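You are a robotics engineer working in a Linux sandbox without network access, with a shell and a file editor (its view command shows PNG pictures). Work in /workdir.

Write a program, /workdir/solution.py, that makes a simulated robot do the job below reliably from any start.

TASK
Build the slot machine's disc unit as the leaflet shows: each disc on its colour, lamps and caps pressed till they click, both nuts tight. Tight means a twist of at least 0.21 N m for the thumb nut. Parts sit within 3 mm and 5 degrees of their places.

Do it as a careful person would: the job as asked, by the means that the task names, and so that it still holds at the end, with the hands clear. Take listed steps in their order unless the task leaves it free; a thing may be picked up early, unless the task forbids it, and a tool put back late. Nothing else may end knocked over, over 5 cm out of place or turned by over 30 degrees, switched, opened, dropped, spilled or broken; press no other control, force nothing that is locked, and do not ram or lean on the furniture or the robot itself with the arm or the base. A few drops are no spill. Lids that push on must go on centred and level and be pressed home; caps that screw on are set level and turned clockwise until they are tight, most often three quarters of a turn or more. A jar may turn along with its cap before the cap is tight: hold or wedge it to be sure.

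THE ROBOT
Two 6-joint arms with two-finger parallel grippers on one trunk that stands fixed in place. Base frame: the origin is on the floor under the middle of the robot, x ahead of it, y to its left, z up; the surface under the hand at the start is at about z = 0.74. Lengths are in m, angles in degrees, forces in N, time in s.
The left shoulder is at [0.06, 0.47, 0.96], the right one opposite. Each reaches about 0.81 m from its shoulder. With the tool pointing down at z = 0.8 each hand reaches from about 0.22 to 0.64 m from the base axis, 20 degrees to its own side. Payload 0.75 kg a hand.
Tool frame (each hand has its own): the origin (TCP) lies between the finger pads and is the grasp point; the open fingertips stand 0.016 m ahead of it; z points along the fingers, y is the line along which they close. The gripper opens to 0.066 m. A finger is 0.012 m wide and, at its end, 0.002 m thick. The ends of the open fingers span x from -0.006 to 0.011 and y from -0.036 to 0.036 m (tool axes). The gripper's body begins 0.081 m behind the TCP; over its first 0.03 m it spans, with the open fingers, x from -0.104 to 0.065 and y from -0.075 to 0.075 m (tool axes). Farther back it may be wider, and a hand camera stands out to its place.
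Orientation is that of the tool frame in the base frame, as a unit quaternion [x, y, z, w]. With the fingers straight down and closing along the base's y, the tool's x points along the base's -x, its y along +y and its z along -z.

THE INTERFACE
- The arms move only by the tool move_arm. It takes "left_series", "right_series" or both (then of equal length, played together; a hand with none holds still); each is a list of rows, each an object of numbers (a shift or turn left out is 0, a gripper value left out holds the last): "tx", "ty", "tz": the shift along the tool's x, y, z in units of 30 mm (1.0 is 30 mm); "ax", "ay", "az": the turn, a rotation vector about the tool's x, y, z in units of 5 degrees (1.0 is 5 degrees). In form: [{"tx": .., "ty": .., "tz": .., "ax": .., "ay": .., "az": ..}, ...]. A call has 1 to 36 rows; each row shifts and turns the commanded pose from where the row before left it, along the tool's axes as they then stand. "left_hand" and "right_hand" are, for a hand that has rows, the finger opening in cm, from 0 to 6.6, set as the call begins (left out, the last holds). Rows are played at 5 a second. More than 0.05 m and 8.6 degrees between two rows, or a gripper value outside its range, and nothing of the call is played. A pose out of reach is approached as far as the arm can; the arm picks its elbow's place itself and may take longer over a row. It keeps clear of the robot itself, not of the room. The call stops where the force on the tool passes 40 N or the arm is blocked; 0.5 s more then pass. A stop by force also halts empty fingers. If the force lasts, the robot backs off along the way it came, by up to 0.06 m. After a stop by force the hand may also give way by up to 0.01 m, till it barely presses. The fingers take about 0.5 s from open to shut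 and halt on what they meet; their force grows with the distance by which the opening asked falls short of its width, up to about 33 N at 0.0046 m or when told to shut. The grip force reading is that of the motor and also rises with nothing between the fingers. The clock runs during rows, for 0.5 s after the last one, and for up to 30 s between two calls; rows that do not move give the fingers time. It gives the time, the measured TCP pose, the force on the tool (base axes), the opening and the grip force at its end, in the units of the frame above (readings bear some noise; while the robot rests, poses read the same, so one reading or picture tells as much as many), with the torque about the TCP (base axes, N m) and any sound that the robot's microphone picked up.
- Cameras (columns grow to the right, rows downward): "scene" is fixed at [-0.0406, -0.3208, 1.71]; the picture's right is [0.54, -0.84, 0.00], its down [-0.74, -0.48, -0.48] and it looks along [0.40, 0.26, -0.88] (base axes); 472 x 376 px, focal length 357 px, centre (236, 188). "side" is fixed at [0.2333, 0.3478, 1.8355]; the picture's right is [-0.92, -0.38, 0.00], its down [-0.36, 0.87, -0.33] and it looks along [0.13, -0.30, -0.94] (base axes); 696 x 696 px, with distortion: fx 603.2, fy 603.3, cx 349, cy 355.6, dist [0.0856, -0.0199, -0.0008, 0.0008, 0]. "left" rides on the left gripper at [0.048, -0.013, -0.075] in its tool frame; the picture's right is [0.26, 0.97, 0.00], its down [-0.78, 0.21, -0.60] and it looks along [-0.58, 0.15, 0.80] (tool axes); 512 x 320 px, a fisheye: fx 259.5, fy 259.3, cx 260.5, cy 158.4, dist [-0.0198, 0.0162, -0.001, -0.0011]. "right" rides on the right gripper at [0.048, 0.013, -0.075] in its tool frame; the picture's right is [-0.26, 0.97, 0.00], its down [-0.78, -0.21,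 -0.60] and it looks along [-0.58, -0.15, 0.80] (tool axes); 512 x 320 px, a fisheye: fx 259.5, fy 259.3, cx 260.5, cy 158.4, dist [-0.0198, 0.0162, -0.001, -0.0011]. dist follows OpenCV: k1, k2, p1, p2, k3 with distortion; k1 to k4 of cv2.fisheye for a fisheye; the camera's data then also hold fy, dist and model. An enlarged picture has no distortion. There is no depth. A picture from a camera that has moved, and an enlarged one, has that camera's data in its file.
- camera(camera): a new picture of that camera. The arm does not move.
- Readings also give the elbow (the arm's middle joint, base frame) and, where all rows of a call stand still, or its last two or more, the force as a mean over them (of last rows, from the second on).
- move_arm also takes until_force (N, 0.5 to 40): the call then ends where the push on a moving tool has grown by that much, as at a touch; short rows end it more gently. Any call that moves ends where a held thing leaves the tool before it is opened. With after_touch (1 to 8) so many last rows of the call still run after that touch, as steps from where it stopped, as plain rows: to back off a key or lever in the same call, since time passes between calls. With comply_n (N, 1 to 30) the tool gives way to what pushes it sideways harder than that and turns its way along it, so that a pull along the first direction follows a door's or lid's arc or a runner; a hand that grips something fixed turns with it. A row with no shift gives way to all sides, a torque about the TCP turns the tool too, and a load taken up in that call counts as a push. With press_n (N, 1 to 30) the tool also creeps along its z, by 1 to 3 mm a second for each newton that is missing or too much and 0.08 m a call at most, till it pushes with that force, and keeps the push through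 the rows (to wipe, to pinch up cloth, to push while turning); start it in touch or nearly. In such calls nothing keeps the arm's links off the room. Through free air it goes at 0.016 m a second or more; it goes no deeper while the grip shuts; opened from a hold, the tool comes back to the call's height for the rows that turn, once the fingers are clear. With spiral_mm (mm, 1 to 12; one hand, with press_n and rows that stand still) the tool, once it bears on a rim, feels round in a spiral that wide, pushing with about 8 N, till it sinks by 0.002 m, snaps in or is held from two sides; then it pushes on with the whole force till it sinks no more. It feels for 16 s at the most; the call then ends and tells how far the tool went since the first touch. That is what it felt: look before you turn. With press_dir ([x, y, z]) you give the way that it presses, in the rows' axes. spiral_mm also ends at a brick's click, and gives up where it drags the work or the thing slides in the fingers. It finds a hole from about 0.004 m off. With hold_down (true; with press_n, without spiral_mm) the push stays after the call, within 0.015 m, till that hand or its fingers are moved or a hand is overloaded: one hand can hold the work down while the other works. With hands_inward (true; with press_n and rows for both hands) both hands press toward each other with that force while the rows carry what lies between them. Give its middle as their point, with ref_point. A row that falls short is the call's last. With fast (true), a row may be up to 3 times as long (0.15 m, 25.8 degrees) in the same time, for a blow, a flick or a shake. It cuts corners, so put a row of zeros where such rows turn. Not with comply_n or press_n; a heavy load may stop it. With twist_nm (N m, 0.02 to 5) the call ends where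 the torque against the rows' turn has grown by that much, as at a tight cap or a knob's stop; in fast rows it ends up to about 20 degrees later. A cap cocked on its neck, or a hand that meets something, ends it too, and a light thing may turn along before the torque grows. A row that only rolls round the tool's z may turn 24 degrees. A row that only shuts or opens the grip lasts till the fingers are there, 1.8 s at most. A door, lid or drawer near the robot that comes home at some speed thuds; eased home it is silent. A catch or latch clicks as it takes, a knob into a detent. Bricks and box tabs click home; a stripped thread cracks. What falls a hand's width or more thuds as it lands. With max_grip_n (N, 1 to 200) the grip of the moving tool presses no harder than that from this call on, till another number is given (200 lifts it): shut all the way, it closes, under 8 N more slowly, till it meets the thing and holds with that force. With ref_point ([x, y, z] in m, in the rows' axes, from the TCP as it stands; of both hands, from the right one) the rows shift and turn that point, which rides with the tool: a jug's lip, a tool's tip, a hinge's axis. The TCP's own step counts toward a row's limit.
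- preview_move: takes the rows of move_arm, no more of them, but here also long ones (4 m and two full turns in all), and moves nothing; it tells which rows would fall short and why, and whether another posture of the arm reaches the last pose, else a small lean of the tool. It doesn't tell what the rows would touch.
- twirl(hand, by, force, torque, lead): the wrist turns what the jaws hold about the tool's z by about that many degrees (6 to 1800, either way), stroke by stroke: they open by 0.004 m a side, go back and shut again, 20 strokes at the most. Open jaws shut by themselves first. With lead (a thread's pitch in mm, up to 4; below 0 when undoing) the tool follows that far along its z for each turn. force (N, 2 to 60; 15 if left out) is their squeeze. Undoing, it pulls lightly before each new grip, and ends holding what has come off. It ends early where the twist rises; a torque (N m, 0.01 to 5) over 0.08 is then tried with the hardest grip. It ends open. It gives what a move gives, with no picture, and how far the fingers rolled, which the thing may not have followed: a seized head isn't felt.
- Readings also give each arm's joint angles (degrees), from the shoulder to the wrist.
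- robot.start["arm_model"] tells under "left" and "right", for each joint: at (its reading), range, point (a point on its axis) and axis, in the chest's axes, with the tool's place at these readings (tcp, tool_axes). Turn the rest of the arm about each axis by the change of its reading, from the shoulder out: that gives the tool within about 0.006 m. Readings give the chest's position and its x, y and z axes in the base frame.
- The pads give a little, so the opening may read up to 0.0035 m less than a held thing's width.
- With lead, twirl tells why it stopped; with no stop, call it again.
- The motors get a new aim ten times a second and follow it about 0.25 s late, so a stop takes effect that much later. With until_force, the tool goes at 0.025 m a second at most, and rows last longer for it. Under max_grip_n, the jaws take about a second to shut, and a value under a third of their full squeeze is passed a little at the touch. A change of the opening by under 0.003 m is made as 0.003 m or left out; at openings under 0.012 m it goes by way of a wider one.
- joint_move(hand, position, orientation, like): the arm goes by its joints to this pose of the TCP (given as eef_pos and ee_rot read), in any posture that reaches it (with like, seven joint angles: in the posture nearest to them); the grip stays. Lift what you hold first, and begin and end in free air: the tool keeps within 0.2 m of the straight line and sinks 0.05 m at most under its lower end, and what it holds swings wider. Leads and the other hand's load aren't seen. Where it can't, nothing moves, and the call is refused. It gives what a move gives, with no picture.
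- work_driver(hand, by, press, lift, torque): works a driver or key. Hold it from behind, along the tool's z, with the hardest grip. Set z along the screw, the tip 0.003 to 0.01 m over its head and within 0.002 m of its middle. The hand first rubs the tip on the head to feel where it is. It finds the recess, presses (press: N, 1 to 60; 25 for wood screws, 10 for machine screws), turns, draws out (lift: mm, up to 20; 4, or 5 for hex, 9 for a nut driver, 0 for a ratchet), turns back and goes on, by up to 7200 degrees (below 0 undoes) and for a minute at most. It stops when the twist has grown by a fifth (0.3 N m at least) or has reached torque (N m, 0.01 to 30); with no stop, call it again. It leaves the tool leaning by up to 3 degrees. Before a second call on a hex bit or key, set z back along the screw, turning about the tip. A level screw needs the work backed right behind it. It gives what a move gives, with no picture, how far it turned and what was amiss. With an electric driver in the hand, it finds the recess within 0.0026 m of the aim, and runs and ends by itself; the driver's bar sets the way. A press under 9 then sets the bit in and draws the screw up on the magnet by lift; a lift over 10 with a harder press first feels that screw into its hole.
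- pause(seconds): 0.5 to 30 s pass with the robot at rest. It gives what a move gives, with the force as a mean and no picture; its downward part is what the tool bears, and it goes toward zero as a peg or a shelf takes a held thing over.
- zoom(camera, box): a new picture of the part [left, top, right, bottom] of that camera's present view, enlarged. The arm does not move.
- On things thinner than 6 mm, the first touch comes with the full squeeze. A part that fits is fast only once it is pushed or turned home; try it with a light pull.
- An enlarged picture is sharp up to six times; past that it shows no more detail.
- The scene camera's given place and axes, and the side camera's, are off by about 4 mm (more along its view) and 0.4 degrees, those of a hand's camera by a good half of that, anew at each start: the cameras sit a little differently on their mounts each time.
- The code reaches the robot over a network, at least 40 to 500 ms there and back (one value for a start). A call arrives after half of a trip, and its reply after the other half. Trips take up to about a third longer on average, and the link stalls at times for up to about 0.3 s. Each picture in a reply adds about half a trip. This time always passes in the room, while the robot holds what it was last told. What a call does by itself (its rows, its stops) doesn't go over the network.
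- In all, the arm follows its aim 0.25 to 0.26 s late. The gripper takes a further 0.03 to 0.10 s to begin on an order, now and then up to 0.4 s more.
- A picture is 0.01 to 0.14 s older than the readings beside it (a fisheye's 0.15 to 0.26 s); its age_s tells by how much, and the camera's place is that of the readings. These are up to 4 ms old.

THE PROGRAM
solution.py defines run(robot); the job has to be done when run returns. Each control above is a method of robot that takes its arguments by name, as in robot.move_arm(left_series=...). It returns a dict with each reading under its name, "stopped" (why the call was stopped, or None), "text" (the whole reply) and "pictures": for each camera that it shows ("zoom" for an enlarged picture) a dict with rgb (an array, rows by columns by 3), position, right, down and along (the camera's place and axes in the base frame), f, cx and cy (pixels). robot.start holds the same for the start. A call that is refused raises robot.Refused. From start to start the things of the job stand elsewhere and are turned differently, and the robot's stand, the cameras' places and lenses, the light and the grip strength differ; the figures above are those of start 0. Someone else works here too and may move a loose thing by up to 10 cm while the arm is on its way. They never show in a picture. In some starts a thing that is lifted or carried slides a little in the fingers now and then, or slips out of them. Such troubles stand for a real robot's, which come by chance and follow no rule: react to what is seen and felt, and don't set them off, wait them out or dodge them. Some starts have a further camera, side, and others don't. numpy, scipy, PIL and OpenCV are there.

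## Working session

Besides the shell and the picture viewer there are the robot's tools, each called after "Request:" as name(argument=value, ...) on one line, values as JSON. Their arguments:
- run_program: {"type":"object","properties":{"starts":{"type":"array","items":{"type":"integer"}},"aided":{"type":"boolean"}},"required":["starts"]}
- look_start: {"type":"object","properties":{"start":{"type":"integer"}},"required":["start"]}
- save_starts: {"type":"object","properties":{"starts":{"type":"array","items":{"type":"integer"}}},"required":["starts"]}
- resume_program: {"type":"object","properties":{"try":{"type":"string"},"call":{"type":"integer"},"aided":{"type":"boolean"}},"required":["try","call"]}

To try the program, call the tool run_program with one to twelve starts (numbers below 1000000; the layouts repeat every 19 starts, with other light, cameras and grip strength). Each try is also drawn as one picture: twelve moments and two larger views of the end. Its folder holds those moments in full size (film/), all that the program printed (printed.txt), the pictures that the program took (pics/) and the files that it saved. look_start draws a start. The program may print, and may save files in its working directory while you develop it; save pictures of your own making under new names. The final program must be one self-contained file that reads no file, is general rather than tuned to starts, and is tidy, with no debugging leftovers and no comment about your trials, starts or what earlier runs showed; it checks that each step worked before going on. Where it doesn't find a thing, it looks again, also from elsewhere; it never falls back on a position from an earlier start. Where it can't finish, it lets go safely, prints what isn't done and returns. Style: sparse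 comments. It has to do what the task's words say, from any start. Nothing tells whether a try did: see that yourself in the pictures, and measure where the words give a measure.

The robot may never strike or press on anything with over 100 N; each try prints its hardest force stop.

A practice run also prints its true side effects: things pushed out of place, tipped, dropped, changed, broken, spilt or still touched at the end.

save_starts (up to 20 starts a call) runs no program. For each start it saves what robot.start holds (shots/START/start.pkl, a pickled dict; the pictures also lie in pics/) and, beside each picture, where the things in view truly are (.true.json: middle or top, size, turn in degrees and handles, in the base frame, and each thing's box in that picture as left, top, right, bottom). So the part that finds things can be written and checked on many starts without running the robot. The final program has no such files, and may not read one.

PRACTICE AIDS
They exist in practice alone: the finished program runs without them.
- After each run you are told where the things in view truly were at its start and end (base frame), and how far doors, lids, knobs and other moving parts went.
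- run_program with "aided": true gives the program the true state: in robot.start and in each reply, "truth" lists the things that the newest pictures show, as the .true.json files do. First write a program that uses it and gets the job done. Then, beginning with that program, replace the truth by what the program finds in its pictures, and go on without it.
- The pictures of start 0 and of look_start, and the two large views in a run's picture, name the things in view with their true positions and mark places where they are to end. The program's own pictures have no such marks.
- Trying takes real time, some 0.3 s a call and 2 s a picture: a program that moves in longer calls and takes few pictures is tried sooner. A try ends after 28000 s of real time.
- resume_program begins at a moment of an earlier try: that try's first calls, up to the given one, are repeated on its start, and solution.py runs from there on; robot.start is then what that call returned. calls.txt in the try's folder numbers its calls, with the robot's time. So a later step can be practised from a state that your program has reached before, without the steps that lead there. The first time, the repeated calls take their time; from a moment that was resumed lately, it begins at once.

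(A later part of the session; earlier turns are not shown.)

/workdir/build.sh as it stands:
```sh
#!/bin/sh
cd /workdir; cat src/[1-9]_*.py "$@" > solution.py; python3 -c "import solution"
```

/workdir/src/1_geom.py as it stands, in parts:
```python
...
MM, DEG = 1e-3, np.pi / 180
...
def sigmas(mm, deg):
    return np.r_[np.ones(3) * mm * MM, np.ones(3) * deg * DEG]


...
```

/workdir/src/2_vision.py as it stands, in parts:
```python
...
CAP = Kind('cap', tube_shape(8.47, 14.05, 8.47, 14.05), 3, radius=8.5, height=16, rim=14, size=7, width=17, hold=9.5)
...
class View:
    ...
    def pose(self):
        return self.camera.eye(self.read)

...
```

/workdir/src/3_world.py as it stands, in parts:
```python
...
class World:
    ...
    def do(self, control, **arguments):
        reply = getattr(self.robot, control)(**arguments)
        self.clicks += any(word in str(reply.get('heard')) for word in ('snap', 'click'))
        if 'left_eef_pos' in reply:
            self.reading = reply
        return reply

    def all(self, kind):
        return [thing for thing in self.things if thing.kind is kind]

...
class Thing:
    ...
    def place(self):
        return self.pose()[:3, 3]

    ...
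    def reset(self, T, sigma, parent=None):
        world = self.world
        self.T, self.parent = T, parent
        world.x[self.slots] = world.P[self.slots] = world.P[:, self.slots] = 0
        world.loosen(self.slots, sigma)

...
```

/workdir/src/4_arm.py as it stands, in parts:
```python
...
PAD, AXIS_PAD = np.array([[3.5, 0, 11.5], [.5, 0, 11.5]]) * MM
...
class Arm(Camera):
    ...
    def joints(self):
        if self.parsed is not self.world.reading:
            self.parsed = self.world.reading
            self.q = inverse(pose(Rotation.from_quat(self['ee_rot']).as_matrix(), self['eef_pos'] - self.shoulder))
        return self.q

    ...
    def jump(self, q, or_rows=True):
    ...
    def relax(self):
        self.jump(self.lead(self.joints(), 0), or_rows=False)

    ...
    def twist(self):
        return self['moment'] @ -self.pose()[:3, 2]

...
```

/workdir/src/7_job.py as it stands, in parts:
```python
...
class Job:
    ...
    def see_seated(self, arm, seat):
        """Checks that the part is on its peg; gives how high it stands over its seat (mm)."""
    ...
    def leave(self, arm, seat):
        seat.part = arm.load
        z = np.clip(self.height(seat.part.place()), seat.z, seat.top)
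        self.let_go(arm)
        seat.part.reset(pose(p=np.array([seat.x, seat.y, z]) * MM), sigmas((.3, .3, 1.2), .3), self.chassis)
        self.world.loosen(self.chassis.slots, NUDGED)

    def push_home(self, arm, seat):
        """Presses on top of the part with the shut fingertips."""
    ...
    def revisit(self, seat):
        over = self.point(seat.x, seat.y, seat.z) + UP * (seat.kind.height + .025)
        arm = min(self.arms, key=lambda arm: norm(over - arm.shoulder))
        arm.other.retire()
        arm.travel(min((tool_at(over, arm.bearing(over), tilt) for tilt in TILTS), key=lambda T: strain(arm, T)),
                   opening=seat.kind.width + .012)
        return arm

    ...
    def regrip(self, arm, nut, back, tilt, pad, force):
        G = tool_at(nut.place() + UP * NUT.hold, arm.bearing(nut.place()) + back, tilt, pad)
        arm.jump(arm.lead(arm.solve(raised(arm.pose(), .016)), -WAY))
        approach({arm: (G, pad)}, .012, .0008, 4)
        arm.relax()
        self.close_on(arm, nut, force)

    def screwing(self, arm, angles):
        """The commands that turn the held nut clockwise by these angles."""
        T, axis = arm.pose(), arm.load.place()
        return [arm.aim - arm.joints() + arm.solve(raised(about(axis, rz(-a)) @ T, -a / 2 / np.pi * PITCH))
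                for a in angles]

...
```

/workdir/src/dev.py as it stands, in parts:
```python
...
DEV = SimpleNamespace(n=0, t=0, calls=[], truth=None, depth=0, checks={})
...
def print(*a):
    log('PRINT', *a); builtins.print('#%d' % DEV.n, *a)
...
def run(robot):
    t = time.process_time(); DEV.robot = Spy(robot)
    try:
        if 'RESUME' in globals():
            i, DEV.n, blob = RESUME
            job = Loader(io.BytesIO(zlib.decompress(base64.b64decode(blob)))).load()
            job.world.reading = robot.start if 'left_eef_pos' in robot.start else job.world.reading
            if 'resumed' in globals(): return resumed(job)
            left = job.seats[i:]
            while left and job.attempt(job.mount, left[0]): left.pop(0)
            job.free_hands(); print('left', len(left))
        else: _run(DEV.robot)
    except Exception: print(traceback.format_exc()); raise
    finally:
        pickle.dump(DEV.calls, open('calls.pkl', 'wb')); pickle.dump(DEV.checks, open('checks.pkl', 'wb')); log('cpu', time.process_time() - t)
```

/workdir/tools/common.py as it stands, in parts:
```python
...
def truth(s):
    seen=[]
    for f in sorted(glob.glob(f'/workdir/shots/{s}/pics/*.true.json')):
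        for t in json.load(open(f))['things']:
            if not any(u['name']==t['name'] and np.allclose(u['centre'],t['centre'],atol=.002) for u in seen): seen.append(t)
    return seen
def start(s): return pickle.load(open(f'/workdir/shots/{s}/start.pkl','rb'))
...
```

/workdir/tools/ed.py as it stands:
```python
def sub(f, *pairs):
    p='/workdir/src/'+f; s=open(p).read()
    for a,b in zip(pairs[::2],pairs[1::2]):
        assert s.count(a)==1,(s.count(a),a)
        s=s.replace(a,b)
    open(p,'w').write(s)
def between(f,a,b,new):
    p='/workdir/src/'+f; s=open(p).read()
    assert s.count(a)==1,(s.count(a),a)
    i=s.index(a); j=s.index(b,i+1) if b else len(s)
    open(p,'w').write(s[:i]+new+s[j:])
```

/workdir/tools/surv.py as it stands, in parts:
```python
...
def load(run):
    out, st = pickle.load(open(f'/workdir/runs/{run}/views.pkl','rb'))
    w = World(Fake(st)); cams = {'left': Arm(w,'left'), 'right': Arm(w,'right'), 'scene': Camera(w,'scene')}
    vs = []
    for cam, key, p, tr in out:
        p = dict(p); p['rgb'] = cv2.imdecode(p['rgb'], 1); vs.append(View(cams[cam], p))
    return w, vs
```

```bash
cd /workdir && python3 - <<'E'
import pickle,numpy as np
np.set_printoptions(precision=1,suppress=True,linewidth=200)
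for run in ('021_start6','021_start9','021_start4','021_start10'):
    C=[c for c in pickle.load(open(f'runs/{run}/calls.pkl','rb')) if c[1]!='camera']
    D=[];G=[]
    for i,(n,name,k,r) in enumerate(C):
        if k.get('max_grip_n')==8 and C[i-1][1]=='joint_move':
            h=C[i-1][2]['hand']; p=[np.array(C[j][3][h+'_eef_pos']) for j in (i-2,i-1,i+1)]
            u=p[0][:2]-(.06,.47 if h=='left' else -.47); u/=np.linalg.norm(u); M=np.array([[*u,0],[-u[1],u[0],0],[0,0,1]])
            D.append(M@(p[1]-p[0])*1e3); G.append(M@(p[2]-p[1])*1e3)
    D=np.array(D);G=np.array(G); print(run,len(D),'relax',D.mean(0),D.std(0),np.abs(D).max(0),'grip',G.mean(0),G.std(0),np.abs(G).max(0))
E
cat > tools/resume.py <<'E'
# resume.py RUN:seat[:call] ... ; picks by the robot's time
import sys,pickle,base64
out={}
for a in sys.argv[1:]:
    run,i,*c=a.split(':'); i=int(i)
    n,b=pickle.load(open(f'/workdir/runs/{run}/checks.pkl','rb'))[i]
    if c: n=int(c[0])
    t=float([l for l in open(f'/workdir/runs/{run}/calls.txt') if l.split()[0]==str(n)][0].split()[1])
    out[t]=(i,n,base64.b64encode(b)); print(run,'call',n,t)
open('/tmp/resume.py','w').write(f'\nRESUME = {out!r}\n')
E
cd tools; python3 - <<'E'
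from ed import *
sub('dev.py',"i, DEV.n, blob = RESUME\n","i, DEV.n, blob = RESUME[min(RESUME, key=lambda t: abs(t - robot.start['t']))]\n","return resumed(job)","return resumed(job, i)")
E
cd ..
cat > tools/exp20.py <<'E'
def truth_of(job, name, p):
    job.world.do('camera', camera='right' if p[1] < 0 else 'left')
    things = DEV.truth['things'] if isinstance(DEV.truth, dict) else DEV.truth
    c = [t for t in things if t['name'] == name]
    return min(c, key=lambda t: norm(p - t['centre'])) if c else {'yaw': np.nan, 'centre': None}
def resumed(job, i):
    seat = job.seats[i]
    part = [t for t in job.world.all(seat.kind) if not t.parent][0]
    seat.part = part
    part.reset(pose(p=np.array([seat.x, seat.y, seat.z + 1]) * MM), sigmas((.3, .3, 1.2), .3), job.chassis)
    for arm in job.arms: arm.aim = arm.joints(); arm.relax()
    if seat.kind is CAP:
        arm = job.revisit(seat)
        seat.clicks_before = job.world.clicks
        print('before', truth_of(job, 'hub cap', part.place())['centre'], job.see_seated(arm, seat))
        job.push_home(arm, seat)
        print('after', seat.clicked, truth_of(job, 'hub cap', part.place())['centre'], job.see_seated(arm, seat))
        return
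    arm = job.arms[1]
    def yaw(): 
        return truth_of(job, 'thumb nut', part.place())['yaw'], [t['yaw'] for t in DEV.truth if t['name'] == 'disc chassis']
    def rows(n, az, **k):
        r = job.world.do('move_arm', right_series=[{'az': az / 5}] * n, ref_point=PAD.tolist(), **k)
        print('  rows', n, az, k, 'Mz %.2f' % arm.twist(), arm['force'], 'w', arm['grip_width'], yaw(), (r['stopped'] or '')[:150])
    def again(force=200):
        if arm.load: job.leave(arm, seat)
        print('proud %.2f' % job.see_seated(arm, seat), yaw())
        job.regrip(arm, part, 75 * DEG, 0, PAD, force)
    again(); rows(30, 3, twist_nm=.05); rows(30, 2, twist_nm=.05)
    again(); rows(20, 2, twist_nm=.12)
    again(); rows(20, 2, twist_nm=.21)
    again()
    for q in job.screwing(arm, np.arange(3, 25, 3) * DEG):
        arm.jump(q); print('  step Mz %.2f' % arm.twist(), arm['grip_width'], yaw())
    again(); rows(4, 8)
    again(); rows(1, 23.9)
    again(); rows(1, 23.9, twist_nm=.21)
    again(); rows(1, 35, fast=True)
    again(); rows(1, 60, fast=True)
    again(); rows(20, 2, twist_nm=.21)
    job.leave(arm, seat); print(yaw())
E
grep -n ">wind\|>regrip\|<see_seated" runs/021_start6/log.txt | awk -F'[#]' '$2+0>900 && $2+0<950' | cut -c1-90
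```

```text
021_start6 56 relax [-0.6  0.  -0.4] [0.7 0.3 0.5] [2.1 0.9 2. ] grip [ 0.3 -0.1  0. ] [0.6 0.4 0.2] [2.1 1.2 0.8]
021_start9 11 relax [-0.4  0.2 -0.4] [0.6 0.5 0.5] [1.6 1.  1.5] grip [1.  0.1 0.2] [0.8 0.3 0.3] [2.1 0.7 0.8]
021_start4 41 relax [-0.5  0.  -0.5] [0.6 0.3 0.4] [1.8 1.1 1.6] grip [0.5 0.2 0.1] [0.8 0.4 0.2] [2.2 1.3 1. ]
021_start10 7 relax [-0.4 -0.3 -0.6] [0.7 0.3 0.5] [1.6 0.8 1.5] grip [ 0.6 -0.1  0.1] [0.6 0.4 0.2] [1.7 1.  0.5]
852:#906 t1139   >wind right the nut at +185  5.24
861:#911 t1151   <see_seated 2.84 
862:#911 t1151   >regrip right nut 2.62 0 [ 0.5  0.  11.5] 15
867:#918 t1163   >wind right the nut at +185  5.24
876:#923 t1175   <see_seated 1.52 
877:#923 t1175   >regrip right nut 2.62 0 [ 0.5  0.  11.5] 15
882:#930 t1187   >wind right the nut at +185  5.24
891:#935 t1200   <see_seated 0.802 
892:#935 t1200   >regrip right nut 1.49 0 [ 0.5  0.  11.5] 15
897:#942 t1211   >wind right the nut at +185  2.98
906:#947 t1219   <see_seated -0.0518 
908:#947 t1219    >regrip right nut 1.31 0 [ 3.5  0.  11.5] 200
```

```bash
cd /workdir && python3 tools/resume.py 021_start6:13:935 021_start9:6:477 && ./build.sh src/dev.py /tmp/resume.py tools/exp20.py
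```

```text
021_start6 call 935 1199.6
021_start9 call 477 718.2
```

Request:
resume_program(try="021_start6", call=935, aided=true)

```text
start 6: the program crashed; ended at 1335 s after 119 calls; force stops 0; side effects: reel nut1 is still touched; picture: runs/022_start6/film.png
truly, at the start (base frame, m): disc chassis middle [0.472, -0.058, 0.781], turned -83.0 degrees; fruit disc middle [0.248, 0.373, 0.755], turned -151.0 degrees; fruit disc middle [0.267, 0.222, 0.755], turned -55.0 degrees; fruit disc middle [0.545, 0.363, 0.755], turned -132.0 degrees; window bar middle [0.311, -0.106, 0.757], turned -77.0 degrees; spacer middle [0.5, -0.361, 0.758], turned -90.0 degrees; spacer middle [0.5, -0.465, 0.758], turned -90.0 degrees; lamp middle [0.6, -0.362, 0.753], turned -90.0 degrees; hub cap middle [0.55, -0.361, 0.752], turned -90.0 degrees; lamp middle [0.6, -0.414, 0.753], turned -90.0 degrees; hub cap middle [0.55, -0.413, 0.752], turned -90.0 degrees; lamp middle [0.6, -0.466, 0.753], turned -90.0 degrees; hub cap middle [0.55, -0.465, 0.752], turned -90.0 degrees; thumb nut middle [0.45, -0.361, 0.751], turned -90.0 degrees; thumb nut middle [0.45, -0.465, 0.751], turned -90.0 degrees; parts tray middle [0.525, -0.413, 0.746], turned -90.0 degrees
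truly, at the end (base frame, m): disc chassis middle [0.472, -0.058, 0.781], turned -83.0 degrees; fruit disc middle [0.463, 0.052, 0.798], turned -67.0 degrees; fruit disc middle [0.475, -0.057, 0.798], turned -12.0 degrees; fruit disc middle [0.488, -0.166, 0.798], turned 101.0 degrees; window bar middle [0.44, -0.061, 0.804], turned -83.0 degrees; spacer middle [0.42, 0.122, 0.787], turned -23.0 degrees; spacer middle [0.462, -0.245, 0.787], turned -62.0 degrees; lamp middle [0.428, 0.048, 0.783], turned -18.0 degrees; hub cap middle [0.475, -0.057, 0.822], turned -43.0 degrees; lamp middle [0.453, -0.171, 0.783], turned -76.0 degrees; hub cap middle [0.462, 0.052, 0.822], turned 0.0 degrees; lamp middle [0.441, -0.061, 0.783], turned -60.0 degrees; hub cap middle [0.487, -0.167, 0.822], turned -55.0 degrees; thumb nut middle [0.42, 0.123, 0.814], turned -5.0 degrees; thumb nut middle [0.462, -0.245, 0.814], turned -40.0 degrees; parts tray middle [0.525, -0.413, 0.746], turned -90.0 degrees
 (-39.0, [-83.0])
#1001   step Mz 0.24 0.0272 (-39.0, [-83.0])
#1003   step Mz 0.28 0.0272 (-39.0, [-83.0])
#1007 proud -0.01 (-39.0, [-83.0])
#1016   rows 4 8 {} Mz 0.12 [-3.4 -3.9 -0.6] w 0.0272 (-39.0, [-83.0]) 
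#1020 proud 0.27 (-39.0, [-83.0])
#1029   rows 1 23.9 {} Mz 0.20 [-0.5 -0.3  0.7] w 0.0276 (-40.0, [-83.0]) 
#1033 proud 0.03 (-40.0, [-83.0])
#1042   rows 1 23.9 {'twist_nm': 0.21} Mz 0.26 [-0.6  0.   1. ] w 0.0274 (-40.0, [-83.0]) 
#1046 proud -0.01 (-40.0, [-83.0])
#1054 Traceback (most recent call last):
  File "solution.py", line 1646, in run
    if 'resumed' in globals(): return resumed(job, i)
                                      ~~~~~~~^^^^^^^^
  File "solution.py", line 1693, in resumed
    again(); rows(1, 35, fast=True)
             ~~~~^^^^^^^^^^^^^^^^^^
  File "solution.py", line 1678, in rows
    r = job.world.do('move_arm', right_series=[{'az': az / 5}] * n, ref_point=PAD.tolist(), **k)
  File "solution.py", line 410, in do
    reply = getattr(self.robot, control)(**arguments)
  File "solution.py", line 1556, in call
    try: r = getattr(s.r, name)(**k)
             ~~~~~~~~~~~~~~~~~~^^^^^
           ~~~~~~~~~~~~^^
Refused: row 1 steps farther than a row can; nothing moved

Traceback (most recent call last):
  File "solution.py", line 1646, in run
    if 'resumed' in globals(): return resumed(job, i)
                                      ~~~~~~~^^^^^^^^
  File "solution.py", line 1693, in resumed
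    again(); rows(1, 35, fast=True)
             ~~~~^^^^^^^^^^^^^^^^^^
  File "solution.py", line 1678, in rows
    r = job.world.do('move_arm', right_series=[{'az': az / 5}] * n, ref_point=PAD.tolist(), **k)
  File "solution.py", line 410, in do
    reply = getattr(self.robot, control)(**arguments)
  File "solution.py", line 1556, in call
    try: r = getattr(s.r, name)(**k)
             ~~~~~~~~~~~~~~~~~~^^^^^
Refused: row 1 steps farther than a row can; nothing moved
```

Request:
resume_program(try="021_start9", call=477, aided=true)

```text
start 9: the program ran to its end; ended at 757 s after 32 calls; force stops 0; side effects: none; picture: runs/023_start9/film.png
truly, at the start (base frame, m): disc chassis middle [0.474, 0.023, 0.781], turned -98.0 degrees; fruit disc middle [0.3, 0.458, 0.755], turned 107.0 degrees; fruit disc middle [0.374, 0.312, 0.755], turned 93.0 degrees; fruit disc middle [0.615, 0.343, 0.755], turned -134.0 degrees; window bar middle [0.298, 0.037, 0.757], turned -96.0 degrees; spacer middle [0.441, -0.281, 0.758], turned -93.0 degrees; spacer middle [0.435, -0.384, 0.758], turned -93.0 degrees; lamp middle [0.541, -0.286, 0.753], turned -93.0 degrees; hub cap middle [0.491, -0.283, 0.752], turned -93.0 degrees; lamp middle [0.538, -0.338, 0.753], turned -93.0 degrees; hub cap middle [0.488, -0.335, 0.752], turned -93.0 degrees; lamp middle [0.535, -0.39, 0.753], turned -93.0 degrees; hub cap middle [0.485, -0.387, 0.752], turned -93.0 degrees; thumb nut middle [0.391, -0.278, 0.751], turned -93.0 degrees; thumb nut middle [0.385, -0.381, 0.751], turned -93.0 degrees; wooden rest middle [0.298, 0.037, 0.747], turned -96.0 degrees
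truly, at the end (base frame, m): disc chassis middle [0.474, 0.023, 0.781], turned -98.0 degrees; fruit disc middle [0.492, 0.132, 0.798], turned 71.0 degrees; fruit disc middle [0.477, 0.023, 0.798], turned 132.0 degrees; fruit disc middle [0.462, -0.086, 0.798], turned -126.0 degrees; window bar middle [0.298, 0.037, 0.757], turned -96.0 degrees; spacer middle [0.441, -0.281, 0.758], turned -93.0 degrees; spacer middle [0.435, -0.384, 0.758], turned -93.0 degrees; lamp middle [0.458, 0.136, 0.783], turned -13.0 degrees; hub cap middle [0.491, -0.283, 0.752], turned -93.0 degrees; lamp middle [0.443, 0.027, 0.783], turned -12.0 degrees; hub cap middle [0.488, -0.335, 0.752], turned -93.0 degrees; lamp middle [0.429, -0.082, 0.783], turned -71.0 degrees; hub cap middle [0.492, 0.132, 0.823], turned -15.0 degrees; thumb nut middle [0.391, -0.278, 0.751], turned -93.0 degrees; thumb nut middle [0.385, -0.381, 0.751], turned -93.0 degrees; leaflet middle [0.703, 0.03, 0.873], turned -87.0 degrees
#482 before [0.492, 0.132, 0.823] 1.8771525553658606
#509 after False [0.492, 0.132, 0.823] 2.0561742129303084
```

```bash
cd /workdir; head -32 runs/022_start6/printed.txt | cut -c1-200; grep bear runs/023_start9/log.txt; grep -h "fit cap.* z 0.82[23]" runs/021_start{4,6}/log.txt runs/023_start9/log.txt | sed 's/  */ /g' | cut -c1-120
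```

```text
#939 proud 0.50 (139.0, [-83.0])
#948   rows 30 3 {'twist_nm': 0.05} Mz 0.08 [-0.4 -0.7  0.9] w 0.027 (52.0, [-83.0]) 
#950   rows 30 2 {'twist_nm': 0.05} Mz 0.13 [3.6 0.3 2.5] w 0.0266 (-2.0, [-83.0]) 
#954 proud -0.10 (-2.0, [-83.0])
#963   rows 20 2 {'twist_nm': 0.12} Mz -0.19 [-3.7 -0.9 -0.2] w 0.0266 (-34.0, [-83.0]) stopped in row 18 (right hand): the torque grew by the amount asked; the commanded pose is now the measured one
#967 proud 0.18 (-34.0, [-83.0])
#976   rows 20 2 {'twist_nm': 0.21} Mz -0.13 [-3.2 -1.2 -1.3] w 0.0264 (-35.0, [-83.0]) stopped in row 4 (right hand): the torque grew by the amount asked; the commanded pose is now the measured one
#980 proud -0.01 (-35.0, [-83.0])
#989   step Mz 0.14 0.0266 (-35.0, [-83.0])
#991   step Mz 0.30 0.0266 (-36.0, [-83.0])
#993   step Mz 0.35 0.0266 (-37.0, [-83.0])
#995   step Mz 0.41 0.0266 (-39.0, [-83.0])
#997   step Mz 0.33 0.027 (-39.0, [-83.0])
#999   step Mz 0.31 0.027 (-39.0, [-83.0])
#1001   step Mz 0.24 0.0272 (-39.0, [-83.0])
#1003   step Mz 0.28 0.0272 (-39.0, [-83.0])
#1007 proud -0.01 (-39.0, [-83.0])
#1016   rows 4 8 {} Mz 0.12 [-3.4 -3.9 -0.6] w 0.0272 (-39.0, [-83.0]) 
#1020 proud 0.27 (-39.0, [-83.0])
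#1029   rows 1 23.9 {} Mz 0.20 [-0.5 -0.3  0.7] w 0.0276 (-40.0, [-83.0]) 
#1033 proud 0.03 (-40.0, [-83.0])
#1042   rows 1 23.9 {'twist_nm': 0.21} Mz 0.26 [-0.6  0.   1. ] w 0.0274 (-40.0, [-83.0]) 
#1046 proud -0.01 (-40.0, [-83.0])
#1054 Traceback (most recent call last):
  File "solution.py", line 1646, in run
    if 'resumed' in globals(): return resumed(job, i)
                                      ~~~~~~~^^^^^^^^
  File "solution.py", line 1693, in resumed
    again(); rows(1, 35, fast=True)
             ~~~~^^^^^^^^^^^^^^^^^^
  File "solution.py", line 1678, in rows
    r = job.world.do('move_arm', right_series=[{'az': az / 5}] * n, ref_point=PAD.tolist(), **k)
#499 t744    bear 12 [ 1.  -1.8 16. ] [ 0.   0.  -0.3]
#500 t746    bear 18 [-3.9  1.8 20.9] [-0.   0.  -0.1]
#501 t747    bear 23 [ 3.3 -3.  29.8] [ 0.1  0.1 -0.3]
#502 t748    bear 27 [ 1.4 -0.3 31.3] [-0.1  0.  -0. ]
#503 t749    bear 31 [ 4.3 -3.3 37.8] [ 0.1 -0.1 -0.2]
#504 t750    bear 35 [ 1.1 -1.3 39.3] [0. 0. 0.]
#311 t348 fit cap 0.87 n90 s0.8 [ 0.2 0.1 0.8 -0.3 0.2 0. ] err [-2. 0.8 -0.8] z 0.822 tilt 0.3/0
#349 t387 fit cap 0.95 n90 s1.1 [ 0.5 -0.2 -0.2 0.2 -0.6 -0. ] err [-1.7 0.2 -0.3] z 0.822 tilt 0.7/0
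#379 t420 fit cap 0.98 n85 s0.8 [ 0.3 -0.1 0.8 0. -0.4 -0. ] err [-2.3 1.1 -0.5] z 0.822 tilt 0.5/0
#368 t428 fit cap 0.99 n107 s0.5 [ 0.3 -0.1 0.4 -0.1 -0. -0. ] err [-1.1 -0.5 -0.6] z 0.822 tilt 0.1/0
#406 t468 fit cap 0.97 n102 s1.3 [ 0.3 -0.5 1.7 -0.1 -0.1 -0. ] err [-1.9 -0.9 0. ] z 0.823 tilt 0.1/0
#408 t470 fit cap 0.96 n98 s0.8 [-0. -0. 0.6 0. 0.1 -0. ] err [-1.6 -0.7 -0.1] z 0.823 tilt 0.1/0
#419 t481 fit cap 0.96 n94 s1.1 [-0.1 0.1 -0.9 0. 0. 0. ] err [-1.4 -0.5 -0.2] z 0.822 tilt 0.1/0
#450 t514 fit cap 0.94 n83 s0.8 [-0.3 -0.2 0.7 -0.1 -0.1 -0. ] err [-1.9 -0.1 -0.1] z 0.822 tilt 0.1/0
#482 t722 fit cap 0.99 n99 s1.1 [-0.3 -0.3 1.4 -0.2 0.3 0. ] err [-4.2 -1.9 -0.2] z 0.823 tilt 0.2/0
#484 t725 fit cap 1.00 n97 s0.3 [ 0.1 -0.1 0.2 -0. -0. 0. ] err [-4.1 -2. -0.5] z 0.823 tilt 0.2/0
#509 t755 fit cap 0.96 n94 s0.4 [-0. 0. 0.3 0. 0.2 0. ] err [-4. -2. -0.3] z 0.823 tilt 0.4/0
```

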